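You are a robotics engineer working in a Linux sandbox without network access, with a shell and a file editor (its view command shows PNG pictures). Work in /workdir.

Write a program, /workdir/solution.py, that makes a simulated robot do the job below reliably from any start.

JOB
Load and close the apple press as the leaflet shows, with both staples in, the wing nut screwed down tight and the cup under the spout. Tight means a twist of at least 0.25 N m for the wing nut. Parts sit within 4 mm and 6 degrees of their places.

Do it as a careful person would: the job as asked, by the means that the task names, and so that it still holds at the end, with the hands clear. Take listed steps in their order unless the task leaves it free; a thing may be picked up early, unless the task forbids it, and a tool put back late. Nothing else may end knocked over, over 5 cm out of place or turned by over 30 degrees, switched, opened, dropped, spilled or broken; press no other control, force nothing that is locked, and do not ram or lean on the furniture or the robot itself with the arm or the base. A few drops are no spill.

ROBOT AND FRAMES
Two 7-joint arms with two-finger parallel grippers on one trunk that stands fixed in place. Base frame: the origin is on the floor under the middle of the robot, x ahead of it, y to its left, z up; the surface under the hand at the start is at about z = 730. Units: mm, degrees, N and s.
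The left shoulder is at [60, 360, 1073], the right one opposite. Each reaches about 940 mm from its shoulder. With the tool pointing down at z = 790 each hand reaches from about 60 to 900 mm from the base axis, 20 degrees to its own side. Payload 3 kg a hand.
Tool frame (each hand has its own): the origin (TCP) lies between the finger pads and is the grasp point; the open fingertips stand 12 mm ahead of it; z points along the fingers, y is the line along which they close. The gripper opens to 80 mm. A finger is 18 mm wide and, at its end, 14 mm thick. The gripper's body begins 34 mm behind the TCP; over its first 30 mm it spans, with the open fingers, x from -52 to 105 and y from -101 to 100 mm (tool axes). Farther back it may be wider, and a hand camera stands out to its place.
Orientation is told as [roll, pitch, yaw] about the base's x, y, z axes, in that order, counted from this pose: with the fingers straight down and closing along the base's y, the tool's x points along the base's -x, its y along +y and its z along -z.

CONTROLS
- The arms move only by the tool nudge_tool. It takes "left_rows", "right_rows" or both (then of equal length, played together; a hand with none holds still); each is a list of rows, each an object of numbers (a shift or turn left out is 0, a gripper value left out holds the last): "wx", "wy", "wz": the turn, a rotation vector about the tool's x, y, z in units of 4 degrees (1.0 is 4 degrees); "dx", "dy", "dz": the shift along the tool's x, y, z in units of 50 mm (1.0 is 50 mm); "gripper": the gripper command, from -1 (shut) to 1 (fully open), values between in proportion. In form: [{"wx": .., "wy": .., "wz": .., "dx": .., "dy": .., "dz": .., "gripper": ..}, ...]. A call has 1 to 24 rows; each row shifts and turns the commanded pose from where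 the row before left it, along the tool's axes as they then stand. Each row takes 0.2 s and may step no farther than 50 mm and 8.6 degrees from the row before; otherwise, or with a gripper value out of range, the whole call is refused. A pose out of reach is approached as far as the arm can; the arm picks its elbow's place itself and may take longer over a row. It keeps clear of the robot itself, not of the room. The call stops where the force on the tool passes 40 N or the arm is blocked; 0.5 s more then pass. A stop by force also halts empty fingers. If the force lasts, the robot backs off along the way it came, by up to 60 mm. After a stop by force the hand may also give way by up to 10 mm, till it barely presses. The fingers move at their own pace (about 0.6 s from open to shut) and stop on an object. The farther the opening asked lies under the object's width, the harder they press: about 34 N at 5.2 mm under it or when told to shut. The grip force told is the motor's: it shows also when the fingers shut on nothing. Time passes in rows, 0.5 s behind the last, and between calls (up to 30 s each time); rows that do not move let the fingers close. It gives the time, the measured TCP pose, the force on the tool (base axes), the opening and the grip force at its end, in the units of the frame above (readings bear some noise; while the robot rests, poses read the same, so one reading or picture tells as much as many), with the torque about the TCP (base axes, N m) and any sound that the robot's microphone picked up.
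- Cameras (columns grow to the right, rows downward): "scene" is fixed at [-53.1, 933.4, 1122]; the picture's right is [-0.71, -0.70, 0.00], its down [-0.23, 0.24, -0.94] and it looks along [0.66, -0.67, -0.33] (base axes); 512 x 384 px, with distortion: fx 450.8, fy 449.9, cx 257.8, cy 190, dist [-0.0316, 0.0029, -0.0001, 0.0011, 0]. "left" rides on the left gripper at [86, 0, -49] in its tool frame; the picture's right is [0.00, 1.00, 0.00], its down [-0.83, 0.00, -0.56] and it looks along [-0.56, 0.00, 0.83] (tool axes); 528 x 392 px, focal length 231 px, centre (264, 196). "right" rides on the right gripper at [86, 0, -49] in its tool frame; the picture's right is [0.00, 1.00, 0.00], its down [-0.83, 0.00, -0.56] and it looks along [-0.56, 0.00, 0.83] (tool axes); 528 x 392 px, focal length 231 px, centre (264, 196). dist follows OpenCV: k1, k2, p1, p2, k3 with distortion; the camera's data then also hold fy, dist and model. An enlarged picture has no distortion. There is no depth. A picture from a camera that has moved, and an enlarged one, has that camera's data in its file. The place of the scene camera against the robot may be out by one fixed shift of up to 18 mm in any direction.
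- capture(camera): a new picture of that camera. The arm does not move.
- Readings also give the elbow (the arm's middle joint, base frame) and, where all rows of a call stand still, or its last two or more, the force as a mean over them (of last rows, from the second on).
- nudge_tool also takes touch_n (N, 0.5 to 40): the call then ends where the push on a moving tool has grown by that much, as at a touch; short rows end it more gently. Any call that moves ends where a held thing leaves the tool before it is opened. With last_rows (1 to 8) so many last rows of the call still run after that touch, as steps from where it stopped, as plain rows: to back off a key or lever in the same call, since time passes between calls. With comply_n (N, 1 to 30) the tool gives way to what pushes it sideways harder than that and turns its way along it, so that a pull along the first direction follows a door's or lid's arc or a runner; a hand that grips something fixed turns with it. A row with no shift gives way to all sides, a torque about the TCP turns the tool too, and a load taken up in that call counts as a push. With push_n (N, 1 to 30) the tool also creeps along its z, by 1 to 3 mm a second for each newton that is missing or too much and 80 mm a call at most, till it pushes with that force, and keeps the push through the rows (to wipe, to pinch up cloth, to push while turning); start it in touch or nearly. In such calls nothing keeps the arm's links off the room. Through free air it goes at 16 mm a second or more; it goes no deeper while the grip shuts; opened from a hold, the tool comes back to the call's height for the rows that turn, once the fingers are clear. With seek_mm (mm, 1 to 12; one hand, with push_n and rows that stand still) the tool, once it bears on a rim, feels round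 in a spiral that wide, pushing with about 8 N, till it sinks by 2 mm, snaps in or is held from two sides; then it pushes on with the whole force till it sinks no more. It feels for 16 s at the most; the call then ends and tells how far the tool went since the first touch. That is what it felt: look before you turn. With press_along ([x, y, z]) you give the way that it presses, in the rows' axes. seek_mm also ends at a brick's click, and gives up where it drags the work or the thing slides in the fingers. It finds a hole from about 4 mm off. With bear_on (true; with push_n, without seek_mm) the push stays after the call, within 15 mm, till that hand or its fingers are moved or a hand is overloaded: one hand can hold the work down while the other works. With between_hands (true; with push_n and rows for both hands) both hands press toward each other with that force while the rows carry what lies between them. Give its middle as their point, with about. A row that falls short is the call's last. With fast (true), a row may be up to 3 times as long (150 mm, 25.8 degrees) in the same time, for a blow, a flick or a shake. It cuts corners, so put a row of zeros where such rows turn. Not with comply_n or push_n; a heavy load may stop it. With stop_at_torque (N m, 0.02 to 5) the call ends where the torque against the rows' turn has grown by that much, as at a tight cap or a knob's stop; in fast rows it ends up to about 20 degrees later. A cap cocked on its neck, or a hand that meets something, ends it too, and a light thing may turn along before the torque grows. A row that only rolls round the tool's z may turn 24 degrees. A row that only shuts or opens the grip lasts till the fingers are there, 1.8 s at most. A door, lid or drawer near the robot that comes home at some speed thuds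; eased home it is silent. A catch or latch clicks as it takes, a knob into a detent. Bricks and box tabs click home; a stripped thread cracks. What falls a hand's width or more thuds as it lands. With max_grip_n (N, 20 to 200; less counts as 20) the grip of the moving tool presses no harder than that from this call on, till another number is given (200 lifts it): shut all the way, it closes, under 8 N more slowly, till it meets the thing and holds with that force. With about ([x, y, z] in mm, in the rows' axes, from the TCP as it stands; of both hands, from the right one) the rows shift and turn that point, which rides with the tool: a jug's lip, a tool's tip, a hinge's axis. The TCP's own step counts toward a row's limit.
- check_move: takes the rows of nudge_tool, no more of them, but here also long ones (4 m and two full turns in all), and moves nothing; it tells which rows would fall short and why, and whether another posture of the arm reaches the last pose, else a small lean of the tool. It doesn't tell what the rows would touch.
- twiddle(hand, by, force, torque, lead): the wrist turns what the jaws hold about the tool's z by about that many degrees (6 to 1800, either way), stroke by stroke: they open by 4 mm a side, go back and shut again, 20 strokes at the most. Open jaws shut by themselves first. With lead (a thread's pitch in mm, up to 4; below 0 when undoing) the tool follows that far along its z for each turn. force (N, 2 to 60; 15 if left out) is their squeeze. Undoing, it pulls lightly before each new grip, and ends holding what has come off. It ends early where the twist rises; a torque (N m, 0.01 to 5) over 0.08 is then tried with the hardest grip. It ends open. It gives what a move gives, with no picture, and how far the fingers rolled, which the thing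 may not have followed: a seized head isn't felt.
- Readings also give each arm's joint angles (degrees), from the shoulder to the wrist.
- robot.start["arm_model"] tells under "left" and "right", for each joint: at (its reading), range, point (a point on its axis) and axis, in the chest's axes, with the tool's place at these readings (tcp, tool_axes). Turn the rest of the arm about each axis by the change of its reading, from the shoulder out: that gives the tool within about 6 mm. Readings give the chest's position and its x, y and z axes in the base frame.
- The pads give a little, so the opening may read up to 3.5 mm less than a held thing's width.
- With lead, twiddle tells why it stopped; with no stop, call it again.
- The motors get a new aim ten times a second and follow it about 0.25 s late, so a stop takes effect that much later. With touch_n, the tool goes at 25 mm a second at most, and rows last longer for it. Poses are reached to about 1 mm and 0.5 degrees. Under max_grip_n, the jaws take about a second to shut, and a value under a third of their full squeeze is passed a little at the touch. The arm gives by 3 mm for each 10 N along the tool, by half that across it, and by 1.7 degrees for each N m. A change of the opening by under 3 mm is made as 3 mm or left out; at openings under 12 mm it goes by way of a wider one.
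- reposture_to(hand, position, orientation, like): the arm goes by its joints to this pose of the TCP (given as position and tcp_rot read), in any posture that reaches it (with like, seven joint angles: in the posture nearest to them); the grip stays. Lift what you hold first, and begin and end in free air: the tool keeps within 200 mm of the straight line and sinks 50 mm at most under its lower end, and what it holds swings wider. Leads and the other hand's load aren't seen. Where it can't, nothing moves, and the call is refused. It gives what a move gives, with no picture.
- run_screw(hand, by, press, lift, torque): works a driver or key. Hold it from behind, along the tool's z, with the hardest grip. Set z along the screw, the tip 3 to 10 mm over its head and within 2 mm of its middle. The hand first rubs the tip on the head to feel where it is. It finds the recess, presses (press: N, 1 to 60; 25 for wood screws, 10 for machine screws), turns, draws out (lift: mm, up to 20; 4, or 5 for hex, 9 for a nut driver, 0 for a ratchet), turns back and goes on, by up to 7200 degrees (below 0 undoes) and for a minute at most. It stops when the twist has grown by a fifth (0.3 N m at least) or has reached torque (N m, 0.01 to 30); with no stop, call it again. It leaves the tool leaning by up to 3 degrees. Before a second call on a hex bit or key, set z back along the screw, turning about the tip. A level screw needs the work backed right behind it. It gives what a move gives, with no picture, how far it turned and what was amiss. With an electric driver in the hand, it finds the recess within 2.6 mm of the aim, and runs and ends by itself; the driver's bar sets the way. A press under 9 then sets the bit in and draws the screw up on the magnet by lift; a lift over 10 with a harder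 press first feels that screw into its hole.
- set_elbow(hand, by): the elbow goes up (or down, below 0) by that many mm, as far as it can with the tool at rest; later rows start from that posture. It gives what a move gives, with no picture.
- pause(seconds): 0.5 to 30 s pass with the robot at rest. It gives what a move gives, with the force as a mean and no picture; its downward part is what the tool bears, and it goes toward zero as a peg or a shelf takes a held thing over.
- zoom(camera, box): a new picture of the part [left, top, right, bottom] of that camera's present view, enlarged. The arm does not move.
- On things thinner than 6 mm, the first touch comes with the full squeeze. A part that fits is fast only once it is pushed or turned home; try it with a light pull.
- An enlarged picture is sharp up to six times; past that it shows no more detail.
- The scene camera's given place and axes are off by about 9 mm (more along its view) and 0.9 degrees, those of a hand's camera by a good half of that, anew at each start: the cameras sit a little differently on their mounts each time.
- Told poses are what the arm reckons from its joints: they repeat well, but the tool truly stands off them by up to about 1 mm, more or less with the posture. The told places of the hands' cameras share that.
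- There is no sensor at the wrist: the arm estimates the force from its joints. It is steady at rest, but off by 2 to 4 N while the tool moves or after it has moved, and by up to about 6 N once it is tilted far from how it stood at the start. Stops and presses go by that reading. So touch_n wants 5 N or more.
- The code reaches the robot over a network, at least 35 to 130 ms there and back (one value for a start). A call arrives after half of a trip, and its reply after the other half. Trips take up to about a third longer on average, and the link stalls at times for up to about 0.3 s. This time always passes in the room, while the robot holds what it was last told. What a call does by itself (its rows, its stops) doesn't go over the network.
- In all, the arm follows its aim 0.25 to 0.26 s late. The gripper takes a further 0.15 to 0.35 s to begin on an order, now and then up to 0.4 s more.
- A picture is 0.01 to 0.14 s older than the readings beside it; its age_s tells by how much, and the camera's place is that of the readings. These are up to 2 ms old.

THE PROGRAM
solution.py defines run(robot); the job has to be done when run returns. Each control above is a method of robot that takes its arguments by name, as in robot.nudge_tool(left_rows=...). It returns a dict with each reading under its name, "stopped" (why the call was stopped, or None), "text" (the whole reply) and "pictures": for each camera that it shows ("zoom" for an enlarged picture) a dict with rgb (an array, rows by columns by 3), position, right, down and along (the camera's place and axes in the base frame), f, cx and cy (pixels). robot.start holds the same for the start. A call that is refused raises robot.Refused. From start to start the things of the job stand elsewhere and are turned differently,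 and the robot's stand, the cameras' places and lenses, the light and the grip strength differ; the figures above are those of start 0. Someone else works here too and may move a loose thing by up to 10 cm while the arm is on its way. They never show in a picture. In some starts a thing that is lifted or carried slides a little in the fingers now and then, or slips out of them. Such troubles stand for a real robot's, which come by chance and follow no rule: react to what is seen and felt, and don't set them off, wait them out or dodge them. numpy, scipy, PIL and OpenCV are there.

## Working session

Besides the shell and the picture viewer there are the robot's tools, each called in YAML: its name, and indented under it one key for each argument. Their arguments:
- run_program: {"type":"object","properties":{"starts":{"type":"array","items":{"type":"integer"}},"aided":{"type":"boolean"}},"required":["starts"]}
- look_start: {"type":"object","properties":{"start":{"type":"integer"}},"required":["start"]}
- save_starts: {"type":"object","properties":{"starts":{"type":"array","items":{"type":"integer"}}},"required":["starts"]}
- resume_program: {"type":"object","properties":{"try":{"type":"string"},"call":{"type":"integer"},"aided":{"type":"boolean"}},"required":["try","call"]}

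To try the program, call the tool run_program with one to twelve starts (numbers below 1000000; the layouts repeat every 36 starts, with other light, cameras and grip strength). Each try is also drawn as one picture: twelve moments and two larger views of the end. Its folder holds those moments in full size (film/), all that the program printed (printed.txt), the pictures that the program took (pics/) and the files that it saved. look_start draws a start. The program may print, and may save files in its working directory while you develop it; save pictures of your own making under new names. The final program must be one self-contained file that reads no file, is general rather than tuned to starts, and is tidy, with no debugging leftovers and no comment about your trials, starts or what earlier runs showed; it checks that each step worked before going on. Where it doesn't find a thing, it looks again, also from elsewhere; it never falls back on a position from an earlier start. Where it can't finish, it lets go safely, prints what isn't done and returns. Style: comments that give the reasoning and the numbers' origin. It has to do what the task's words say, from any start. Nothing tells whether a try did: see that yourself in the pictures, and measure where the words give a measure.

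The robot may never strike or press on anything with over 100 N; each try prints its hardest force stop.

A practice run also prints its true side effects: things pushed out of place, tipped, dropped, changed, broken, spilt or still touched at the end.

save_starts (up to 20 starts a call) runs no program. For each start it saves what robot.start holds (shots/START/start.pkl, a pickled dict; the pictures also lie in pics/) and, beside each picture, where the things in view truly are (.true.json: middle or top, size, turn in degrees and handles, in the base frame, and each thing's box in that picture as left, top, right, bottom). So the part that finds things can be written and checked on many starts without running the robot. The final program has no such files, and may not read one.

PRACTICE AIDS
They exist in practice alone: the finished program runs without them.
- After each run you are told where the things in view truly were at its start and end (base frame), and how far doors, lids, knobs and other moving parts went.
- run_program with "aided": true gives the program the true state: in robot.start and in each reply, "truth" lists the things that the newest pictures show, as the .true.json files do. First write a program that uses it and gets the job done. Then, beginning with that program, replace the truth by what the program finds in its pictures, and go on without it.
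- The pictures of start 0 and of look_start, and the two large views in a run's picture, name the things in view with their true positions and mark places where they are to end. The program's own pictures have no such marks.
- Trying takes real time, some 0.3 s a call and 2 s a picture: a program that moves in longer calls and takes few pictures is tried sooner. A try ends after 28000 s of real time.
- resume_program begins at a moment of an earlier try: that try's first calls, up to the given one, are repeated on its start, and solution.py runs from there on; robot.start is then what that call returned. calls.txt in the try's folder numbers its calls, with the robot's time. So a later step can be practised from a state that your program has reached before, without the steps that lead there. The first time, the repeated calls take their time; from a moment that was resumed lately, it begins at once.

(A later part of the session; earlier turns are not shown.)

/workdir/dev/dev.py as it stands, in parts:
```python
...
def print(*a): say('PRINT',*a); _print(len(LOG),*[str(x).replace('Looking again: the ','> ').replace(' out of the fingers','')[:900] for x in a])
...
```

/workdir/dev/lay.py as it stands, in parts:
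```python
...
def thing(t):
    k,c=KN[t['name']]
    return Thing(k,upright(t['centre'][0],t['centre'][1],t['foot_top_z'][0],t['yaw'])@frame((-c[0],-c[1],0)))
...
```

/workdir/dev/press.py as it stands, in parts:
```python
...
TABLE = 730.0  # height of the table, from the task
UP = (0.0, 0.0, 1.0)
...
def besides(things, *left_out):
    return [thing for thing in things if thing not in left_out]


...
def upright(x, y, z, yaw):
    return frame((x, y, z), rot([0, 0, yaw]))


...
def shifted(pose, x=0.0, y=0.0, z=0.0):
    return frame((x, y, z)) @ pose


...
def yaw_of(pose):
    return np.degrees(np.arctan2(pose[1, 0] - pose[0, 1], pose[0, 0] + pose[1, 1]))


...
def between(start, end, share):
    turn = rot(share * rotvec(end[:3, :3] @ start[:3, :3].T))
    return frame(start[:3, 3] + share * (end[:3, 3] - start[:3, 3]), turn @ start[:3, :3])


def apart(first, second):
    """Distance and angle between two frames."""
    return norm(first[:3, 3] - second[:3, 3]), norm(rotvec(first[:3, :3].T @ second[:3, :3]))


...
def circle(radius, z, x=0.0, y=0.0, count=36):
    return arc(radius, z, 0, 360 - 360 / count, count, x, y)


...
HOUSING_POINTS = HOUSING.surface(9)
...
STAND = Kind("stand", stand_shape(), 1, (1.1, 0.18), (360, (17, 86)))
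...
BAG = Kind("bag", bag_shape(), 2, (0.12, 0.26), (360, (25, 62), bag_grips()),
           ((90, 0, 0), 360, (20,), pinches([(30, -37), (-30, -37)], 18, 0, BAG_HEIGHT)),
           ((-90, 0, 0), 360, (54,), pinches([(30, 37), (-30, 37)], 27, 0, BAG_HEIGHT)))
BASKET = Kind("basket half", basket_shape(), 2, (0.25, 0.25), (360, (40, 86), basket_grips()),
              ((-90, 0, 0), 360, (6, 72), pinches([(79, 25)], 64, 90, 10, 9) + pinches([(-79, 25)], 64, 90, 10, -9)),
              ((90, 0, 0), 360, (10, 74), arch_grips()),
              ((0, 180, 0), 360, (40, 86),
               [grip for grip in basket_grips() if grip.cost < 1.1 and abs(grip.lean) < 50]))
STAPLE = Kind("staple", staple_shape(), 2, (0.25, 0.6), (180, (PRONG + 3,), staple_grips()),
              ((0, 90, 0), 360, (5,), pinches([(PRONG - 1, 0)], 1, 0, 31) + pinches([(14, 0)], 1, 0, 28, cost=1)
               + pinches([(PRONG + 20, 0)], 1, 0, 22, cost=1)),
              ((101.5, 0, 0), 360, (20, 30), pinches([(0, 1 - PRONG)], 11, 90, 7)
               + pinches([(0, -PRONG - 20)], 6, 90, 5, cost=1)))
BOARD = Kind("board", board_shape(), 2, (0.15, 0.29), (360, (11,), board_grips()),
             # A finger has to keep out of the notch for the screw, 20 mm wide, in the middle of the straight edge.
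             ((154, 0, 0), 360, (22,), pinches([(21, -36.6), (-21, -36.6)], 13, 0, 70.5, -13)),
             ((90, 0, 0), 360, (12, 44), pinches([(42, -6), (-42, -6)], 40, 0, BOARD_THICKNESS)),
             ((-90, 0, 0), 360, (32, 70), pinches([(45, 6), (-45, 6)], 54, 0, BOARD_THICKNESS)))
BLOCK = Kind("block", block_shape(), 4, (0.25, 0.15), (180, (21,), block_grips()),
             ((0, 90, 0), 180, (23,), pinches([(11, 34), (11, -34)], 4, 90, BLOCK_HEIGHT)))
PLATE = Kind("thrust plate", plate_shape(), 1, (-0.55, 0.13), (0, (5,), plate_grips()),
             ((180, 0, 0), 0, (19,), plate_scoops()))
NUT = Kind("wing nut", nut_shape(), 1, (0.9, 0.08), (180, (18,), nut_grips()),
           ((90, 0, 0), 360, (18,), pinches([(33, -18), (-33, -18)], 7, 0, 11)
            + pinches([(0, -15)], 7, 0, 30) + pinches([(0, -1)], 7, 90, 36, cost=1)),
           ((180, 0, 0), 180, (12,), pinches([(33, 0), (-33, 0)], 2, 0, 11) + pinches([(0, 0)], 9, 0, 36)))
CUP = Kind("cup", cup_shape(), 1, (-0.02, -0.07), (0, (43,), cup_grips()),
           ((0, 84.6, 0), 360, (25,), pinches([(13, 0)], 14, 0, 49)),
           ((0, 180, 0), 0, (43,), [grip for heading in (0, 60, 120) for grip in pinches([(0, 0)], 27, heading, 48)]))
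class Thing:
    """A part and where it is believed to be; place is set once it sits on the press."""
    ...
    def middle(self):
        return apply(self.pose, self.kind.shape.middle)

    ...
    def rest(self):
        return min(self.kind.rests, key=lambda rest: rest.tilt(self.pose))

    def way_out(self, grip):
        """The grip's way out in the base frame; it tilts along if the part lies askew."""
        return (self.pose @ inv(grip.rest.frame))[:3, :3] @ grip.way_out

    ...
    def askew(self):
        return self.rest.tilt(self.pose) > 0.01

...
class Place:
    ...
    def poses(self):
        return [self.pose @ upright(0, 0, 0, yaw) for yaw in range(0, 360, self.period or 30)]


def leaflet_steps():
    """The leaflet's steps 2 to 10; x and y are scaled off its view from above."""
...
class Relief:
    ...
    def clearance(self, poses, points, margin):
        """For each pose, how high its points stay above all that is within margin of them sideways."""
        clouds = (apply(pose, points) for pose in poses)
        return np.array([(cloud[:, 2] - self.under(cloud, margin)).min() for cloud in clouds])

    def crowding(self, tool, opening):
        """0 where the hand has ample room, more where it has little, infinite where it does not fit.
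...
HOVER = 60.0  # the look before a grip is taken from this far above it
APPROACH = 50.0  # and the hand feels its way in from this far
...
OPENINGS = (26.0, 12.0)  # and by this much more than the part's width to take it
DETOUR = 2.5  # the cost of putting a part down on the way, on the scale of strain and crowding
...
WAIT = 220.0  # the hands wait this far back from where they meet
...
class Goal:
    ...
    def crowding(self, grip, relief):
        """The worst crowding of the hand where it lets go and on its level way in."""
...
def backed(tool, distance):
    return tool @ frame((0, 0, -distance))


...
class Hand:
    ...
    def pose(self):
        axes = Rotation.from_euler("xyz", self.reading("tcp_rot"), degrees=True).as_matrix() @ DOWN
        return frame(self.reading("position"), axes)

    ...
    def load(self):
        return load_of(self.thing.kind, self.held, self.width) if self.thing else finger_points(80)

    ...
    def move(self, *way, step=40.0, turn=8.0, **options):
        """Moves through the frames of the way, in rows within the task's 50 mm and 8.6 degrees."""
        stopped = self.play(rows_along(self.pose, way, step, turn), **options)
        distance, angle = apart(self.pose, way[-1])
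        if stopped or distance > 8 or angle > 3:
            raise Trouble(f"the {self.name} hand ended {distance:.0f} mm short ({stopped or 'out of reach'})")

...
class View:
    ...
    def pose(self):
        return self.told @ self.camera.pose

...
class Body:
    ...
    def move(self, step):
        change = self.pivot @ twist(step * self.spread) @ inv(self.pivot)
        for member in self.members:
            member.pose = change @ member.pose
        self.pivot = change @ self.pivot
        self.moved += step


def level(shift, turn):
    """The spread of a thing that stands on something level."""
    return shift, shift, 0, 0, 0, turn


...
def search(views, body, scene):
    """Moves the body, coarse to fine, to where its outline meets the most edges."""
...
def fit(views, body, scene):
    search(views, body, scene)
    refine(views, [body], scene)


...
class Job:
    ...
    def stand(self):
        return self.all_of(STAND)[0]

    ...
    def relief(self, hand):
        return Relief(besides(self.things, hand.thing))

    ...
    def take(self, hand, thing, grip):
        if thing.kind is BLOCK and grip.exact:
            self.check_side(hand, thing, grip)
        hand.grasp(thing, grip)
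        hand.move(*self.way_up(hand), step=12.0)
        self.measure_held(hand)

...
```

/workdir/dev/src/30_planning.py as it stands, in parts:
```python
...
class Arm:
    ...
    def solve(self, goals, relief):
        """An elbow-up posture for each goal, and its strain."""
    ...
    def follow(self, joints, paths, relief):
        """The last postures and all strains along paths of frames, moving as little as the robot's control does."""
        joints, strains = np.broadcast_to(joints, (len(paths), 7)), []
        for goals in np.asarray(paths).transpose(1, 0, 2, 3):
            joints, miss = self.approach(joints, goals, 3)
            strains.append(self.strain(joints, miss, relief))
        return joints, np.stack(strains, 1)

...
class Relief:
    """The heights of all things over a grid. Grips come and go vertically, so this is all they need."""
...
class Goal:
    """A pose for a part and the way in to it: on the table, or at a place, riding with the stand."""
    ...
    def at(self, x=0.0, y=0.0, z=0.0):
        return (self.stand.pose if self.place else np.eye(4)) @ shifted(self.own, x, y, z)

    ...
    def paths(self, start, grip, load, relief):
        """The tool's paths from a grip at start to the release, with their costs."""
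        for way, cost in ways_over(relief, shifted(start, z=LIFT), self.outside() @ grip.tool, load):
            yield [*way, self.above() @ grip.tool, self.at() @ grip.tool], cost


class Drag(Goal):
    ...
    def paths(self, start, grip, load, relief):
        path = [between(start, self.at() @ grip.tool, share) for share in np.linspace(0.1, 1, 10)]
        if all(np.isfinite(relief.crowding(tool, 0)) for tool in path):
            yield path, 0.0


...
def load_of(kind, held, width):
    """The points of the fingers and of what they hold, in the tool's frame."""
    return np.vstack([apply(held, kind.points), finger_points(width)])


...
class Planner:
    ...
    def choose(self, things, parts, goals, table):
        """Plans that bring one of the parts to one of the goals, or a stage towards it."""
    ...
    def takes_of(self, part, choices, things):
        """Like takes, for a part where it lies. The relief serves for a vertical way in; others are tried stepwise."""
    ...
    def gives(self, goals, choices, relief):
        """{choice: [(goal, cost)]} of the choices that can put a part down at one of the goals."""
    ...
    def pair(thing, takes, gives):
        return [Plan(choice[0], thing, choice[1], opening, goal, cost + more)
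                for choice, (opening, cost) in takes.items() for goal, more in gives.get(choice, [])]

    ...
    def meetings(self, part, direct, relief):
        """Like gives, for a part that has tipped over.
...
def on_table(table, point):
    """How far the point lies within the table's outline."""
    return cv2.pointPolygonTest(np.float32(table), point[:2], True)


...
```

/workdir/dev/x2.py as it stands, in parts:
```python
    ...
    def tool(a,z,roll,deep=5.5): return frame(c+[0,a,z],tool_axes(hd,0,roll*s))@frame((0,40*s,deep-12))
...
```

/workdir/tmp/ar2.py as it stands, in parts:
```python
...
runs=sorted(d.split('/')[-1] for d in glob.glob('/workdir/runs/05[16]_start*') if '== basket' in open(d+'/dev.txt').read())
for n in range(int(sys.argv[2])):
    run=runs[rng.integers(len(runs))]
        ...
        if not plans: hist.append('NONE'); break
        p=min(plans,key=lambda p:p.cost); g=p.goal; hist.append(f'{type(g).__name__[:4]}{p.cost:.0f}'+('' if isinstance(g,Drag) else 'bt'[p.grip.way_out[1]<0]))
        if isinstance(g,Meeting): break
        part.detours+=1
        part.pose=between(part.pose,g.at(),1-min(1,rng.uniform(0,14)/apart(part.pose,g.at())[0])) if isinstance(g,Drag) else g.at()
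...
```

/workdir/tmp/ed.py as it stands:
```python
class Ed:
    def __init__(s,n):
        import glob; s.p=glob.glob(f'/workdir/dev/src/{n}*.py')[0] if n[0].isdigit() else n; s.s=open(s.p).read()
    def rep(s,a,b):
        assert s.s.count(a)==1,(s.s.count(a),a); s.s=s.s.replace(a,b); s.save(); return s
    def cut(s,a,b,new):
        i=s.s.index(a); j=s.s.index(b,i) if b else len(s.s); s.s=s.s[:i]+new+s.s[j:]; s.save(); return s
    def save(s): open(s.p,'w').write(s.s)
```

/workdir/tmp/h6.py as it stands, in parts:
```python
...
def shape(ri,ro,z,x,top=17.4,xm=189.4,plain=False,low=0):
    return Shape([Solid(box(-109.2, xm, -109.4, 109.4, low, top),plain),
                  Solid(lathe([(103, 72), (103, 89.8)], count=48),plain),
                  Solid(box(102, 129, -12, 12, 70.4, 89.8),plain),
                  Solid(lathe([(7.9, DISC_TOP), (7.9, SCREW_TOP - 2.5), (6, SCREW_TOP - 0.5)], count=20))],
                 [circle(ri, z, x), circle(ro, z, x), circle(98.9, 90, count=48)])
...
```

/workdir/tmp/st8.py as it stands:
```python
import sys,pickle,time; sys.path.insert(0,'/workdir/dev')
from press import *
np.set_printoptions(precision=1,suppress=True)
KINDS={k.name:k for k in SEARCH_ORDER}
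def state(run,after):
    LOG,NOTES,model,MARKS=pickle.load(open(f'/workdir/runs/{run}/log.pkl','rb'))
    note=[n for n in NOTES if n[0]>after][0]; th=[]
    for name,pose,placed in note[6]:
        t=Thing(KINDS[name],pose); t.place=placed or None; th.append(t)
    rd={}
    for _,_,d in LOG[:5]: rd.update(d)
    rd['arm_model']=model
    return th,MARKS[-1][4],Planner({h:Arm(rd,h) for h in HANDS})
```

```bash
cd /workdir/tmp && export OMP_NUM_THREADS=1 OPENBLAS_NUM_THREADS=1 && grep -h "Goal.*Goal.*Goal\|Drag.*Drag.*Drag" o1.txt o2.txt; cat > ar3.py <<'EOF'
from st8 import *
import glob,os,re
for run in sys.argv[1:]:
    call=int(re.search(r'^(\d+) == basket',open(f'/workdir/runs/{run}/dev.txt').read(),re.M)[1])
    th,table,pl=state(run,call); stand=[t for t in th if t.kind is STAND][0]
    part=[t for t in th if t.kind is BASKET][0]; rel=Relief(besides(th,part)); part.pose=BASKET.rests[2].at(*part.middle()[:2],TABLE,0)
    goals=[Goal(p,place,stand) for place in leaflet_steps()[1][:1] for p in place.poses()]
    direct=pl.gives(goals,BASKET.upright.choices,rel); m=pl.meetings(part,direct,rel)
    print(run,stand.pose[:2,3],'direct',Counter(h for h,g in direct))
    for (h,g),v in m.items(): print('  ',h,g.lean,g.tool[:3,3],[(round(c,1),mm.at()[:3,3],bool(mm.onward)) for mm,c in v][:1])
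EOF
echo
```

```text
320 [334. 415.] 342 Goal12t Goal13b Goal14b Drag16 Drag19 Drag21 22s
320 [566. 463.] 317 Goal12t Goal13b Goal15b Drag16 Drag19 Drag21 20s
320 [519. 371.] 226 Goal12t Goal13b Goal15b Drag16 Drag19 Drag21 21s
320 [727. 384.] 299 Goal12t Goal12b Goal14b Drag16 Drag19 Drag21 22s
320 [417. 370.] 258 Goal15t Goal12b Goal14b Drag16 Drag19 Drag21 21s
306 [390. 388.] 225 Drag12 Drag14 Drag17 Drag19 Meet14t 14s
309 [630. 505.] 291 Drag10 Drag13 Drag15 Drag17 Meet9b 15s
320 [538. 451.] 305 Goal11b Goal12b Goal14b Drag16 Drag19 Drag21 22s
320 [733. 452.] 359 Goal10b Goal12b Goal14b Drag16 Drag19 Drag21 21s
```

```bash
cd /workdir/tmp && export OMP_NUM_THREADS=1 OPENBLAS_NUM_THREADS=1 && python3 ar3.py 056_start320 056_start300
```

```text
056_start320 [545.5 146.1] direct Counter({'left': 31, 'right': 8})
   right 35 [73.9 27.6  1. ] [(np.float64(3.5), array([ 420.3,  -27.8, 1086.8]), True)]
   left 45 [-73.9  27.5   7. ] [(np.float64(3.8), array([ 425.4,    7.6, 1010. ]), True)]
   right 35 [-73.9  27.6   1. ] [(np.float64(3.8), array([ 458.7,    6.2, 1181.8]), True)]
   right 45 [73.9 27.5  7. ] [(np.float64(3.9), array([ 424.2,  -35.3, 1080.7]), True)]
   right 45 [-73.9  27.5   7. ] [(np.float64(4.0), array([ 456. ,   -3.1, 1182.6]), True)]
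   left 45 [73.9 27.5  7. ] [(np.float64(4.4), array([ 482.7,    8.3, 1194.2]), True)]
   left 35 [-73.9  27.6   1. ] [(np.float64(5.7), array([ 422.3,    2.1, 1008.9]), True)]
   left 35 [73.9 27.6  1. ] [(np.float64(5.7), array([ 441.2,   -1. , 1177.6]), True)]
   right 35 [73.9 27.6 88. ] [(np.float64(10.0), array([510.3, -31.7, 823.8]), False)]
   left 35 [-73.9  27.6  88. ] [(np.float64(10.1), array([489.2, -58.3, 921.4]), False)]
   right 35 [-73.9  27.6  88. ] [(np.float64(11.1), array([ 403.8,   28.3, 1130.3]), False)]
   left 35 [73.9 27.6 88. ] [(np.float64(13.4), array([ 490.8,  -28.3, 1021.4]), False)]
056_start300 [500.7 219.8] direct Counter({'left': 40, 'right': 8})
   right 35 [73.9 27.6  1. ] [(np.float64(2.7), array([544.9, -59. , 847.3]), True)]
   right 45 [73.9 27.5  7. ] [(np.float64(2.8), array([544.6, -68.3, 845.4]), True)]
   right 45 [-73.9  27.5   7. ] [(np.float64(3.0), array([470.2, -97.6, 848.5]), True)]
   right 35 [-73.9  27.6   1. ] [(np.float64(3.2), array([474. , -92.2, 853.7]), True)]
   left 35 [-73.9  27.6   1. ] [(np.float64(3.3), array([512.8, -36.2, 935.1]), True)]
   left 45 [-73.9  27.5   7. ] [(np.float64(3.3), array([549.1, -26.9, 955.8]), True)]
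   left 35 [73.9 27.6  1. ] [(np.float64(3.5), array([477.1,  -2.2, 937.6]), True)]
   left 45 [73.9 27.5  7. ] [(np.float64(3.5), array([480.2,   5.3, 938.6]), True)]
   right 35 [73.9 27.6 88. ] [(np.float64(9.8), array([464.5, -31.7, 825.2]), False)]
   left 35 [-73.9  27.6  88. ] [(np.float64(9.9), array([445.1, -88.3, 833.7]), False)]
   right 35 [-73.9  27.6  88. ] [(np.float64(11.1), array([ 403.8,   28.3, 1130.3]), False)]
   left 35 [73.9 27.6 88. ] [(np.float64(11.4), array([ 412.9,  -28.3, 1153.6]), False)]
```

```bash
cd /workdir/tmp && export OMP_NUM_THREADS=1 OPENBLAS_NUM_THREADS=1 && cat > ar4.py <<'EOF'
from st8 import *
import re
run='056_start320'
call=int(re.search(r'^(\d+) == basket',open(f'/workdir/runs/{run}/dev.txt').read(),re.M)[1])
th,table,pl=state(run,call); stand=[t for t in th if t.kind is STAND][0]
part=[t for t in th if t.kind is BASKET][0]; rel=Relief(besides(th,part)); part.pose=BASKET.rests[2].at(517,463,TABLE,0)
goals=[Goal(p,place,stand) for place in leaflet_steps()[1][:1] for p in place.poses()]
for k in range(2):
    plans=pl.choose(th,[part],goals,table); p=min(plans,key=lambda p:p.cost); print(type(p.goal),p.hand,p.goal.at()[:3,3],yaw_of(p.goal.at()@inv(part.rest.frame))); part.pose=p.goal.at()
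direct=pl.gives(goals,BASKET.upright.choices,rel); m=pl.meetings(part,direct,rel)
takes=pl.takes_of(part,part.rest.choices,th)
for plan in pl.pair(part,takes,m):
    arm=pl.arms[plan.hand]; take=part.pose@plan.grip.tool; load=load_of(BASKET,inv(plan.grip.tool),9); t=plan.goal.at()@plan.grip.tool
    print(plan.hand,plan.grip.lean,round(plan.cost,1),'take z',take[:3,2],'x',take[:3,0],'meet',t[:3,3],'z',t[:3,2],'x',t[:3,0],arm.solve([take,t],rel)[0].round())
    for path,c in plan.goal.paths(take,plan.grip,load,rel):
        path=[shifted(take,z=60),take,*path]; st,_=arm.solve(path[:1],rel); j,s=arm.follow(st,[path],rel); print('     ',''.join('x' if np.isinf(v) else str(min(9,int(v))) for v in s[0]),j[0].round(),round(max(q[2,3] for q in path)))
EOF
python3 ar4.py | head -60
```

```text
<class 'press.Goal'> left [308.  105.9 726.4] 0.0
<class 'press.Meeting'> right [ 496.9   -3.1 1189.9] 87.9271562611475
left 20 4.0 take z [ 0.4 -0.7 -0.5] x [-0.  -0.6  0.8] meet [500.9  20.7 990.6] z [-0.2 -0.7 -0.7] x [ 0.6  0.5 -0.7] [[  29.  -12.    1.  128.   67.   28.   78.]
 [  24.    6.    3.  130.   67.   52. -150.]]
      00001xxxxxxxxxxxxxxx [-78. -51.  81. 129.  93. 103. 119.] 1265
      00001xxxxxxxxxxxxxxx [-78. -51.  81. 129.  93. 103. 119.] 1265
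      00001xxxxxxxxxxxxxxx [-78. -51.  81. 129.  93. 103. 119.] 1265
      00000000000000000000 [  75.    9.  -50.  129.   72.   58. -152.] 1265
      00000000000000000000 [  75.    9.  -50.  129.   72.   58. -152.] 1265
      00000000000000000000 [  75.    9.  -50.  129.   72.   58. -152.] 1265
left 20 4.2 take z [ 0.4 -0.7 -0.5] x [-0.  -0.6  0.8] meet [ 489.7   50.7 1087.7] z [-0.5 -0.7 -0.5] x [ 0.2  0.5 -0.9] [[  29.  -12.    1.  128.   67.   28.   78.]
 [  15.    5.    2.  119.   58.   85. -120.]]
      00002xxxxxxxxxxxxxxx [-97. -45.  83. 116.  90. 129. 119.] 1265
      00002xxxxxxxxxxxxxxx [-97. -45.  83. 116.  90. 129. 119.] 1265
      00002xxxxxxxxxxxxxxx [-97. -45.  83. 116.  90. 129. 119.] 1265
      00000000000000000000 [  36.    5.  -20.  119.   59.   86. -121.] 1265
      00000000000000000000 [  36.    5.  -20.  119.   59.   86. -121.] 1265
      00000000000000000000 [  36.    5.  -20.  119.   59.   86. -121.] 1265
left 40 4.7 take z [ 0.4 -0.9 -0.2] x [-0.2 -0.3  0.9] meet [510.   15.2 984.6] z [-0.  -0.7 -0.8] x [ 0.7  0.5 -0.5] [[  24.  -12.    1.  129.  100.   42.   47.]
 [  29.    5.    3.  132.   64.   38. -154.]]
      000000xxxxxxxxxxxxxx [-68. -55.  78. 132.  94.  91. 119.] 1265
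      000000xxxxxxxxxxxxxx [-68. -55.  78. 132.  94.  91. 119.] 1265
      000000xxxxxxxxxxxxxx [-68. -55.  78. 132.  94.  91. 119.] 1265
      00000000000000000000 [  91.   10.  -61.  131.   72.   46. -158.] 1265
      00000000000000000000 [  91.   10.  -61.  131.   72.   46. -158.] 1265
      00000000000000000000 [  91.   10.  -61.  131.   72.   46. -158.] 1265
left 40 4.8 take z [ 0.4 -0.9 -0.2] x [-0.2 -0.3  0.9] meet [ 494.6   45.2 1078. ] z [-0.4 -0.7 -0.7] x [ 0.4  0.5 -0.8] [[  24.  -12.    1.  129.  100.   42.   47.]
 [  19.    3.    2.  120.   51.   76. -125.]]
      000001xxxxxxxxxxxxxx [-94. -59.  75. 112.  91. 132. 119.] 1265
      000001xxxxxxxxxxxxxx [-94. -59.  75. 112.  91. 132. 119.] 1265
      000001xxxxxxxxxxxxxx [-94. -59.  75. 112.  91. 132. 119.] 1265
      00000000000000000000 [  29.    3.   -8.  120.   51.   76. -125.] 1265
      00000000000000000000 [  29.    3.   -8.  120.   51.   76. -125.] 1265
      00000000000000000000 [  29.    3.   -8.  120.   51.   76. -125.] 1265
left 0 3.5 take z [ 0.4 -0.5 -0.8] x [-0.1  0.8 -0.6] meet [494.3  23.2 998.6] z [-0.2 -0.8 -0.5] x [-0.5 -0.4  0.8] [[ 29. -11.   2. 125.  24.  32. -63.]
 [ 20.   8.   3. 129.  71.  63.  31.]]
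      00000000000000000000 [ 13.   8.  10. 129.  70.  63.  31.] 1263
      00000000000000000000 [ 13.   8.  10. 129.  70.  63.  31.] 1263
      00000000000000000000 [ 13.   8.  10. 129.  70.  63.  31.] 1263
      00000000000xxxxxxxxx [ 121.  -99.  -87.  131.  -68.   55. -209.] 1263
      00000000000xxxxxxxxx [ 121.  -99.  -87.  131.  -68.   55. -209.] 1263
      00000000000xxxxxxxxx [ 121.  -99.  -87.  131.  -68.   55. -209.] 1263
left 0 3.7 take z [ 0.4 -0.5 -0.8] x [-0.1  0.8 -0.6] meet [ 488.    53.2 1097.9] z [-0.5 -0.8 -0.3] x [ 0.  -0.4  0.9] [[ 29. -11.   2. 125.  24.  32. -63.]
 [ 13.   6.   2. 120.  65.  90.  62.]]
      00000000000000000000 [  0.   6.  15. 120.  64.  89.  63.] 1263
      00000000000000000000 [  0.   6.  15. 120.  64.  89.  63.] 1263
      00000000000000000000 [  0.   6.  15. 120.  64.  89.  63.] 1263
      00000000000xxxxxxxxx [ 124.  -99.  -77.  124.  -42.   66. -209.] 1263
      00000000000xxxxxxxxx [ 124.  -99.  -77.  124.  -42.   66. -209.] 1263
      00000000000xxxxxxxxx [ 124.  -99.  -77.  124.  -42.   66. -209.] 1263
left -20 3.8 take z [ 0.4 -0.7 -0.5] x [ 0.   0.6 -0.8] meet [489.7  20.7 987.7] z [-0.5 -0.7 -0.5] x [-0.2 -0.5  0.9] [[  29.  -12.    1.  128.   67.   28. -102.]
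 [  18.   15.    4.  121.   61.   76.   52.]]
      00000000000000000000 [-22.  20.  46. 122.  51.  66.  57.] 1265
      00000000000000000000 [-22.  20.  46. 122.  51.  66.  57.] 1265
      00000000000000000000 [-22.  20.  46. 122.  51.  66.  57.] 1265
      00000000000xxxxxxxxx [ 127.  -99.  -86.  123.  -55.   66. -209.] 1265
      00000000000xxxxxxxxx [ 127.  -99.  -86.  123.  -55.   66. -209.] 1265
      00000000000xxxxxxxxx [ 127.  -99.  -86.  123.  -55.   66. -209.] 1265
left -20 4.0 take z [ 0.4 -0.7 -0.5] x [ 0.   0.6 -0.8] meet [500.9  20.7 990.6] z [-0.2 -0.7 -0.7] x [-0.6 -0.5  0.7] [[  29.  -12.    1.  128.   67.   28. -102.]
 [  24.    6.    3.  130.   67.   52.   30.]]Traceback (most recent call last):
  File "/workdir/tmp/ar4.py", line 16, in <module>
    path=[shifted(take,z=60),take,*path]; st,_=arm.solve(path[:1],rel); j,s=arm.follow(st,[path],rel); print('     ',''.join('x' if np.isinf(v) else str(min(9,int(v))) for v in s[0]),j[0].round(),round(max(q[2,3] for q in path)))
                                                                                                       ~~~~~^^^^^^^^^^^^^^^^^^^^^^^^^^^^^^^^^^^^^^^^^^^^^^^^^^^^^^^^^^^^^^^^^^^^^^^^^^^^^^^^^^^^^^^^^^^^^^^^^^^^^^^^^^^^^^^^^^^^^^^^^
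BrokenPipeError: [Errno 32] Broken pipe
```

```bash
cd /workdir/tmp && export OMP_NUM_THREADS=1 OPENBLAS_NUM_THREADS=1 && sed -e "s|^for n in range|runs=['056_start320']\nfor n in range|" -e "s|^        part.detours+=1|        if k==1: pickle.dump(([(t.kind.name,t.pose) for t in th],th.index(part),table),open('case.pkl','wb')); print(hist,part.middle(),g.at()[:3,3]); sys.exit()\n        part.detours+=1|" ar2.py > ar5.py && python3 ar5.py 1 10 && cat > ar6.py <<'EOF'
from st8 import *
_,_,pl=state('056_start320',100); T,i,table=pickle.load(open('case.pkl','rb')); th=[Thing(KINDS[a],b) for a,b in T]; part=th[i]; stand=[t for t in th if t.kind is STAND][0]; rel=Relief(besides(th,part))
goals=[Goal(p,place,stand) for place in leaflet_steps()[1][:1] for p in place.poses()]
direct=pl.gives(goals,BASKET.upright.choices,rel); m=pl.meetings(part,direct,rel)
takes=pl.takes_of(part,part.rest.choices,th); print(len(takes),len(m))
for plan in pl.pair(part,takes,m):
    arm=pl.arms[plan.hand]; take=part.pose@plan.grip.tool; load=load_of(BASKET,inv(plan.grip.tool),9); t=plan.goal.at()@plan.grip.tool
    print(plan.hand,plan.grip.lean,round(plan.cost,1),'take z',take[:3,2],'x',take[:3,0],'meet',t[:3,3],'z',t[:3,2],'x',t[:3,0],*arm.solve([take,t],rel)[0].round())
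    for path,c in list(plan.goal.paths(take,plan.grip,load,rel))[::3]:
        path=[shifted(take,*60*part.way_out(plan.grip)),take,*path]; st,_=arm.solve(path[:1],rel); j,s=arm.follow(st,[path],rel); print('     ',''.join('x' if np.isinf(v) else str(min(9,int(v))) for v in s[0]),j[0].round(),round(max(q[2,3] for q in path)))
EOF
python3 ar6.py | head -30
```

```text
['Goal13t', 'Goal13b'] [704.  422.  769.7] [600.  454.  726.4]
7 12
left 35 16.9 take z [-0.1  0.6 -0.8] x [-0.6  0.6  0.5] meet [ 562.8    1.6 1110.2] z [ 0.3 -0.7 -0.6] x [-0.2  0.6 -0.8] [  6.  66.  -5.  64. -38.  64. -30.] [ 31.  -2.   3. 126.  76.  29. -97.]
      00000000000000000000 [  9.  -2.  24. 126.  76.  29. -98.] 1241
      000000000xxxxxxxxxxx [ 164.   24. -148.  141.  101.   32.  119.] 1241
left 35 17.1 take z [-0.1  0.6 -0.8] x [-0.6  0.6  0.5] meet [ 562.8  -28.4 1010.2] z [ 0.3 -0.7 -0.6] x [-0.2  0.6 -0.8] [  6.  66.  -5.  64. -38.  64. -30.] [  33.   10.    4.  123.   95.   25. -117.]
      00000000000000000000 [   4.   12.   35.  123.   92.   19. -117.] 1141
      000000000xxxxxxxxxxx [ 164.    9. -142.  139.  109.   23.  119.] 1141
left 35 13.5 take z [-0.5  0.4 -0.8] x [-0.3  0.8  0.5] meet [ 417.2  -28.4 1010.2] z [-0.3 -0.7 -0.6] x [ 0.2  0.6 -0.8] [  8.  56.  -2.  79. -17.  80. -50.] [  31.    0.    3.  135.   70.   56. -124.]
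      00000000000000000000 [   8.    0.   26.  135.   70.   56. -124.] 1141
      00000000xxxxxxxxxxxx [ 115.   42. -105.  138.   94.  105.  119.] 1141
left 35 13.6 take z [-0.5  0.4 -0.8] x [-0.3  0.8  0.5] meet [ 427.1  -28.4 1046.6] z [-0.5 -0.7 -0.4] x [-0.2  0.6 -0.8] [  8.  56.  -2.  79. -17.  80. -50.] [  24.    8.    3.  124.   68.   82. -101.]
      00000000000000000000 [  -1.    9.   29.  124.   65.   79. -100.] 1128
left 35 8.5 take z [ 0.5 -0.4 -0.8] x [ 0.3 -0.8  0.5] meet [ 447.4   36.2 1108.3] z [-0.6 -0.7 -0.4] x [ 0.8 -0.5 -0.3] [-19.  50.   6.  96.  72.  26.  35.] [  16.    4.    3.  120.   59.   94. -202.]
      0000000002xxxxxxxxxx [ 93.  52. -97. 117.  91. 137. 119.] 1193
left 35 9.1 take z [ 0.5 -0.4 -0.8] x [ 0.3 -0.8  0.5] meet [ 452.2   36.2 1129.8] z [-0.7 -0.7 -0. ] x [ 0.6 -0.5 -0.6] [-19.  50.   6.  96.  72.  26.  35.] [  12.   13.    3.  114.   69.  111. -182.]
      00000001xxxxxxxxxxxx [ 73.  40. -76. 110.  90. 144. 119.] 1138
      000000000002xxxxxxxx [ -36.   68.   73.   70. -164.  -33.   32.] 1138
left 45 6.4 take z [ 0.5 -0.5 -0.7] x [ 0.2 -0.7  0.7] meet [ 455.1   37.5 1126. ] z [-0.7 -0.8 -0.1] x [ 0.6 -0.5 -0.6] [-20.  51.   5.  94.  80.  37.  27.] [  12.   11.    3.  117.   69.  107. -185.]
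      000000001xxxxxxxxxxx [ 77.  39. -80. 113.  91. 140. 119.] 1144
      00000000000xxxxxxxxx [ -37.   70.   78.   74. -164.  -33.   30.] 1144
left 45 8.3 take z [ 0.5 -0.5 -0.7] x [ 0.2 -0.7  0.7] meet [ 451.7   37.5 1106.4] z [-0.5 -0.8 -0.4] x [ 0.8 -0.5 -0.2] [-20.  51.   5.  94.  80.  37.  27.] [  16.    2.    2.  123.   62.   89. -206.]
      00000000002xxxxxxxxx [ 96.  48. -98. 121.  91. 130. 119.] 1194
left 35 8.2 take z [ 0.1 -0.6 -0.8] x [ 0.6 -0.6  0.5] meet [ 454.4  -33.7 1071.4] z [-0.5 -0.8 -0.3] x [ 0.8 -0.3 -0.5] [-17.  40.   3. 114.  53.  47.  66.] [  22.    9.    4.  122.   74.   83. -188.]
      00000002xxxxxxxxxxxx [ 91.  34. -81. 120.  92. 114. 119.] 1132
      00000000000xxxxxxxxx [ 156.  -66. -106.   84. -164.  -33.   27.] 1132
left 35 8.5 take z [ 0.1 -0.6 -0.8] x [ 0.6 -0.6  0.5] meet [ 489.9  -33.7 1081. ] z [-0.6 -0.8  0. ] x [ 0.4 -0.3 -0.9] [-17.  40.   3. 114.  53.  47.  66.] [  16.   21.    5.  112.   80.   99. -165.]
      000000xxxxxxxxxxxxxx [ 52.  31. -45. 108.  91. 121. 119.] 1081
      00000000000xxxxxxxxx [ 155.  -82. -101.   69. -164.  -33.   52.] 1156
left 45 5.6 take z [ 0.2 -0.7 -0.7] x [ 0.5 -0.5  0.7] meet [ 459.   -32.4 1069.5] z [-0.4 -0.8 -0.3] x [ 0.8 -0.3 -0.5] [-19.  41.   3. 113.  64.  52.  57.] [  22.    8.    3.  124.   75.   80. -189.]
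      00000001xxxxxxxxxxxx [ 95.  32. -83. 123.  93. 109. 119.] 1135
```

```bash
cd /workdir/tmp && export OMP_NUM_THREADS=1 OPENBLAS_NUM_THREADS=1 && cp ../dev/press.py press_a.py && python3 - <<'EOF'
from ed import Ed
e=Ed('30')
e.rep('''            choice, meeting, _ = options[index]
            tools = (backed(meeting.at() @ grip.tool, back)
                     for grip in (choice[1], meeting.grip) for back in (0, WAIT / 2))
            if len(found.get(choice, [])) < 2 and relief.clearance(tools, HOUSING_POINTS, 16).min() > 25:
                found.setdefault(choice, []).append((meeting, costs[index]))
''','''            choice, meeting, _ = options[index]
            # The wrist may not get from the grip to a meeting, so those that are kept are turned well apart.
            kept = found.get(choice, [])
            if len(kept) < 4 and all(apart(meeting.at(), other.at())[1] > 40 for other, _ in kept):
                tools = (backed(meeting.at() @ grip.tool, back)
                         for grip in (choice[1], meeting.grip) for back in (0, WAIT / 2))
                if relief.clearance(tools, HOUSING_POINTS, 16).min() > 25:
                    found[choice] = kept + [(meeting, costs[index])]
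''')
EOF
cd /workdir; cat dev/src/*.py > dev/press.py; cd tmp;  (timeout 550 python3 ar2.py 3 60 > o1.txt & timeout 550 python3 ar2.py 4 60 > o2.txt; wait); cat o1.txt o2.txt | sed 's/.*\] *[0-9]* //; s/ [0-9]*s$//; s/[0-9]//g' | sort | uniq -c | sort -rn; grep -h "NONE\|Goal.*Goal.*Goal\|Drag.*Drag.*Drag" o1.txt o2.txt
```

```text
     54 Meetb
     28 Goalt Meetb
     15 Goalb Meetb
     10 Drag Meetb
      4 Drag Drag Meetb
      3 Drag Meett
      2 Drag Drag Meett
      1 Goalb Drag Drag Drag Drag Drag
      1 Drag Goalt Meetb
      1 Drag Drag Drag Meetb
      1 Drag Drag Drag Drag Meetb
319 [449. 531.] 348 Goal10b Drag12 Drag14 Drag17 Drag19 Drag22 21s
303 [741. 348.] 266 Drag11 Drag13 Drag16 Meet9b 11s
309 [630. 505.] 291 Drag10 Drag13 Drag15 Drag17 Meet9b 16s
```

```bash
cd /workdir/tmp && export OMP_NUM_THREADS=1 OPENBLAS_NUM_THREADS=1 && python3 - <<'EOF'
from ed import Ed
e=Ed('20')
e.rep('''    way_out is the direction in which the fingers leave the part as it lies; they come in along the same line.
    """

    def __init__(self, x, y, tip, heading, lean, width, cost=0.0, roll=0.0, skew=0.0, exact=True, slant=0.0,
                 way_out=UP):
''','''    way is the direction in which the fingers leave the part as it lies; they come in along the same line.
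    """

    def __init__(self, x, y, tip, heading, lean, width, cost=0.0, roll=0.0, skew=0.0, exact=True, slant=0.0, way=UP):
''')
e.rep("self.skew, self.way_out, self.rest = width, lean, roll, skew, way_out, None","self.skew, self.way, self.rest = width, lean, roll, skew, way, None")
e.rep('''    def swung(self, pose):''','''    def way_out(self, pose):
        """The way in the base frame, for a part at this pose; it tilts along if that lies askew."""
        return (pose @ inv(self.rest.frame))[:3, :3] @ self.way

    def before(self, pose, distance):
        """The tool's frame this far before it gets to a part at this pose."""
        return shifted(pose @ self.tool, *distance * self.way_out(pose))

    def swung(self, pose):''')
e.rep("way_out=(0, 0.9, 0.44)","way=(0, 0.9, 0.44)").rep("way_out=(0, -0.9, 0.44)","way=(0, -0.9, 0.44)")
e.rep('''    def way_out(self, grip):
        """The grip's way out in the base frame; it tilts along if the part lies askew."""
        return (self.pose @ inv(grip.rest.frame))[:3, :3] @ grip.way_out

''','')
e=Ed('30')
e.rep("tools.append([shifted(pose @ choice[1].tool, z=z) for z in (0, HOVER)])","tools.append([choice[1].before(pose, far) for far in (0, HOVER)])")
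e.cut('''    def takes_of(self, part, choices, things):''','''    def gives(''','''    def takes_of(self, part, choices, things):
        """Like takes, for a part where it lies."""
        if part.askew or any(grip.way != UP for _, grip in choices):
            # Its own relief would bar a slanting way in. So that is left out, and tried as if the part lay level.
            level_part = Thing(part.kind, part.rest.at(0, 0, TABLE + 200, 0))
            own, things = Relief([level_part]), besides(things, part)
            choices = [(hand, grip) for hand, grip in choices
                       if grip.way != UP or self.opening(level_part.pose, grip, own)]
        return self.takes([part.pose], choices, Relief(things))[0]

    @staticmethod
    def opening(pose, grip, relief):
        """The widest opening with which the grip fits, and its cost; None if it does not fit."""
        steps = 1 if grip.way_out(pose)[2] > 0.9999 else 4  # a slanting way in is tried step by step
        for extra in OPENINGS:
            opening = min(80.0, grip.span + extra) if grip.width else 0.0
            cost = max(relief.crowding(grip.before(pose, HOVER * k / 3), opening) for k in range(steps))
            if np.isfinite(cost):
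                return opening, grip.cost + cost + (OPENINGS[0] - extra) / 20
        return None

''')
e.rep('''                hover = shifted(take, *HOVER * plan.thing.way_out(plan.grip))
''','''                hover = plan.grip.before(plan.thing.pose, HOVER)
''')
e.rep("Grips come and go vertically, so this is all they need.","Most grips come and go vertically, so this is all they need.")
e=Ed('60')
e.rep('''        hand.way_out = thing.way_out(grip)
        hand.move(shifted(thing.pose @ grip.tool, *APPROACH * hand.way_out))
''','''        hand.way_out = grip.way_out(thing.pose)
        hand.move(grip.before(thing.pose, APPROACH))
''')
e.rep("thing.way_out(hand.grip))","hand.grip.way_out(pose))")
EOF
cd /workdir; cat dev/src/*.py > dev/press.py; awk 'length>120' dev/press.py; cd tmp; sed -i 's/p.grip.way_out\[1\]/p.grip.way[1]/' ar2.py; (timeout 560 python3 ar2.py 3 60 > o1.txt & timeout 560 python3 ar2.py 4 60 > o2.txt; wait); cat o1.txt o2.txt | sed 's/.*\] *[0-9]* //; s/ [0-9]*s$//; s/[0-9]//g' | sort | uniq -c | sort -rn; grep -h "NONE\|Goal.*Goal.*Goal\|Drag.*Drag.*Drag" o1.txt o2.txt
```

```text
     51 Meetb
     26 Goalt Meetb
     14 Goalb Meetb
     12 Drag Meetb
      6 Drag Meett
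      5 Drag Goalt Meetb
      3 NONE
      1 Drag Drag Meett
      1 Drag Drag Meetb
      1 Drag Drag Drag Meett
317 [734. 278.] 181 NONE 4s
310 [901.  90.] 317 NONE 5s
303 [779. 427.] 353 Drag25 Drag16 Drag18 Meet20t 23s
312 [778. 400.] 211 NONE 3s
```

```bash
cd /workdir/tmp && export OMP_NUM_THREADS=1 OPENBLAS_NUM_THREADS=1 && python3 - <<'EOF'
from ed import Ed
e=Ed('30')
e.rep('''        moves = [(k, shifted(thing.pose, *ways[k] * far)) for k, far in itertools.product(range(12), (30, 60, 100))
''','''        moves = [(k, shifted(thing.pose, *ways[k] * far)) for k in range(12) for far in (30, 60, 100, 150, 200)
''')
e.rep('''        later = [DETOUR * (3 + thing.detours) + min(far + DETOUR, max(far, near)) for far, near in zip(retakes, short)]
''','''        later = [DETOUR * (3 + thing.detours) + min(far + DETOUR, max(far, near)) + apart(thing.pose, pose)[0] / 100
                 for (_, pose), far, near in zip(moves, retakes, short)]
''')
EOF
cd /workdir; cat dev/src/*.py > dev/press.py; awk 'length>120' dev/press.py; cd tmp; (timeout 570 python3 ar2.py 3 60 > o1.txt & timeout 570 python3 ar2.py 4 60 > o2.txt; wait); cat o1.txt o2.txt | sed 's/.*\] *[0-9]* //; s/ [0-9]*s$//; s/[0-9]//g' | sort | uniq -c | sort -rn; grep -h "NONE\|Goal.*Goal.*Goal\|Drag.*Drag.*Drag" o1.txt o2.txt
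```

```text
     45 Meetb
     31 Goalt Meetb
     17 Goalb Meetb
     16 Drag Meetb
      4 Drag Meett
      3 Drag Goalt Meetb
      2 NONE
      1 Drag Drag Meetb
      1 Drag Drag Drag Meett
318 [664. 728.] 605 NONE 3s
310 [901.  90.] 317 NONE 4s
303 [779. 427.] 353 Drag15 Drag15 Drag18 Meet19t 21s
```

```bash
cd /workdir/tmp && export OMP_NUM_THREADS=1 OPENBLAS_NUM_THREADS=1 && cat > ar7.py <<'EOF'
from st8 import *
import glob,os,re
runs=sorted(d.split('/')[-1] for d in glob.glob('/workdir/runs/05[16]_start*') if '== cup' in open(d+'/dev.txt').read())
CASES=[(k,r) for k in (BAG,BASKET,STAPLE,BOARD,BLOCK,PLATE,NUT,CUP) for r in range(len(k.rests)) if (k,r)!=(STAPLE,0)]
def case(n):
    rng=np.random.default_rng(n); kind,R=CASES[n%len(CASES)]; run=runs[rng.integers(len(runs))]
    call=int(re.search(r'^(\d+) == '+kind.name,open(f'/workdir/runs/{run}/dev.txt').read(),re.M)[1])
    th,table,pl=state(run,call); stand=[t for t in th if t.kind is STAND][0]
    own=[t for t in th if t.kind is kind and not t.place]; part=own[rng.integers(len(own))]; start=part.middle(); rel=Relief(besides(th,part))
    while True:
        xy=(start+rng.uniform(0,1.1)*(stand.pose[:3,3]-start))[:2]+rng.normal(0,70,2); part.pose=kind.rests[R].at(*xy,TABLE,rng.uniform(0,360))
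        if rel.clearance([part.pose],kind.points,2)[0]>-1 and on_table(table,part.middle())>kind.shape.radius: break
    step=[s for s in leaflet_steps() if s[0].kind is kind][0]; place=step[rng.integers(len(step))]
    return rng,run,th,table,pl,part,stand,[Goal(p,place,stand) for p in place.poses()],R,xy
if __name__=='__main__':
  for n in range(int(sys.argv[1]),int(sys.argv[2])):
    rng,run,th,table,pl,part,stand,goals,R,xy=case(n); hist=[]; t0=time.time()
    for k in range(6):
        plans=pl.choose(th,[part],goals,table)
        if not plans: hist.append('NONE'); break
        p=min(plans,key=lambda p:p.cost); g=p.goal; hist.append(f'{"Place" if g.place else type(g).__name__[:4]}{p.cost:.0f}')
        if g.place or isinstance(g,Meeting): break
        part.detours+=1
        part.pose=between(part.pose,g.at(),1-min(1,rng.uniform(0,14)/apart(part.pose,g.at())[0])) if isinstance(g,Drag) else g.at()
    print(n,part.kind.name,R,run[-3:],np.round(xy),round(norm(xy-stand.pose[:2,3])),':',*hist,f'{time.time()-t0:.0f}s',flush=True)
EOF
(timeout 2400 python3 ar7.py 0 220 > o1.txt 2>&1 & timeout 2400 python3 ar7.py 220 440 > o2.txt 2>&1; wait); cat o1.txt o2.txt | sed 's/.* : //; s/ [0-9]*s$//; s/[0-9]//g' | sort | uniq -c | sort -rn; grep -h "NONE\|Goal.*Goal.*Goal\|Drag.*Drag.*Drag" o1.txt o2.txt
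```

```text
Still running in the background as job /tmp/bash_jobs.1000/9bbca4176a70 (pid 15462).
```

```bash
cat /tmp/bash_jobs.1000/9bbca4176a70/stdout
```

```text
    197 Meet
    114 Place
     63 Goal Meet
     18 Flip Place
     17 Goal Place
     17 Drag Meet
      4 Drag Goal Meet
      3 NONE
      3 Drag Place
      1 Drag Flip Place
      1 Drag Drag Meet
      1 Drag Drag Drag Meet
      1 Drag Drag Drag Drag Drag Drag
113 cup 1 303 [833. 111.] 198 : NONE 4s
185 bag 1 303 [771. 256.] 204 : Drag12 Drag14 Drag17 Drag19 Drag22 Drag25 17s
209 bag 2 317 [809.  43.] 194 : Drag12 Drag13 Drag15 Meet6 14s
303 basket half 1 310 [809. 167.] 227 : NONE 8s
353 staple 2 312 [929. 787.] 615 : NONE 9s
```

```bash
cd /workdir/tmp && export OMP_NUM_THREADS=1 OPENBLAS_NUM_THREADS=1 && cat > ar8.py <<'EOF'
from ar7 import *
ims=[]
for n in map(int,sys.argv[1:]):
    rng,run,th,table,pl,part,stand,goals,R,xy=case(n)
    H=Relief(th).heights; im=cv2.applyColorMap(np.uint8(np.clip((H-TABLE)*1.0+30*(H>TABLE),0,255)),cv2.COLORMAP_TURBO); c=lambda p:tuple(np.int32((np.asarray(p)[:2]-Relief.CORNER)/2)[::-1].tolist())
    cv2.polylines(im,[np.int32((table-Relief.CORNER)/2)[:,::-1].copy()],True,(255,255,255))
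    for k in range(4):
        cv2.circle(im,c(part.middle()),3,(255,255,255),-1)
        rel=Relief(besides(th,part)); a=pl.takes([part.pose],part.rest.choices,rel)[0]; b=pl.takes_of(part,part.rest.choices,th)
        plans=pl.choose(th,[part],goals,table); print(n,part.middle(),'takes w/o own',len(a),'with',len(b),'exact',sum(g.exact for _,g in b),Counter(type(p.goal).__name__ for p in plans),[round(v[1],1) for v in b.values()][:6])
        if not plans: break
        p=min(plans,key=lambda p:p.cost); part.detours+=1; part.pose=p.goal.at()
        if not isinstance(p.goal,Drag): break
    ims.append(im[200:620,250:1000][::-1,::-1]); 
cv2.imwrite('a.png',np.vstack(ims))
EOF
python3 ar8.py 113 185 303
```

```text
113 [833.3 110.7 754.9] takes w/o own 0 with 0 exact 0 Counter() []
185 [771.2 256.4 758.9] takes w/o own 4 with 0 exact 0 Counter({'Drag': 79}) []
185 [784.5 229.5 758.9] takes w/o own 7 with 0 exact 0 Counter({'Drag': 81}) []
185 [771.2 256.4 758.9] takes w/o own 4 with 0 exact 0 Counter({'Drag': 79}) []
185 [784.5 229.5 758.9] takes w/o own 7 with 0 exact 0 Counter({'Drag': 81}) []
303 [808.8 167.  769.7] takes w/o own 5 with 2 exact 0 Counter() [np.float64(3.7), np.float64(3.4)]
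```

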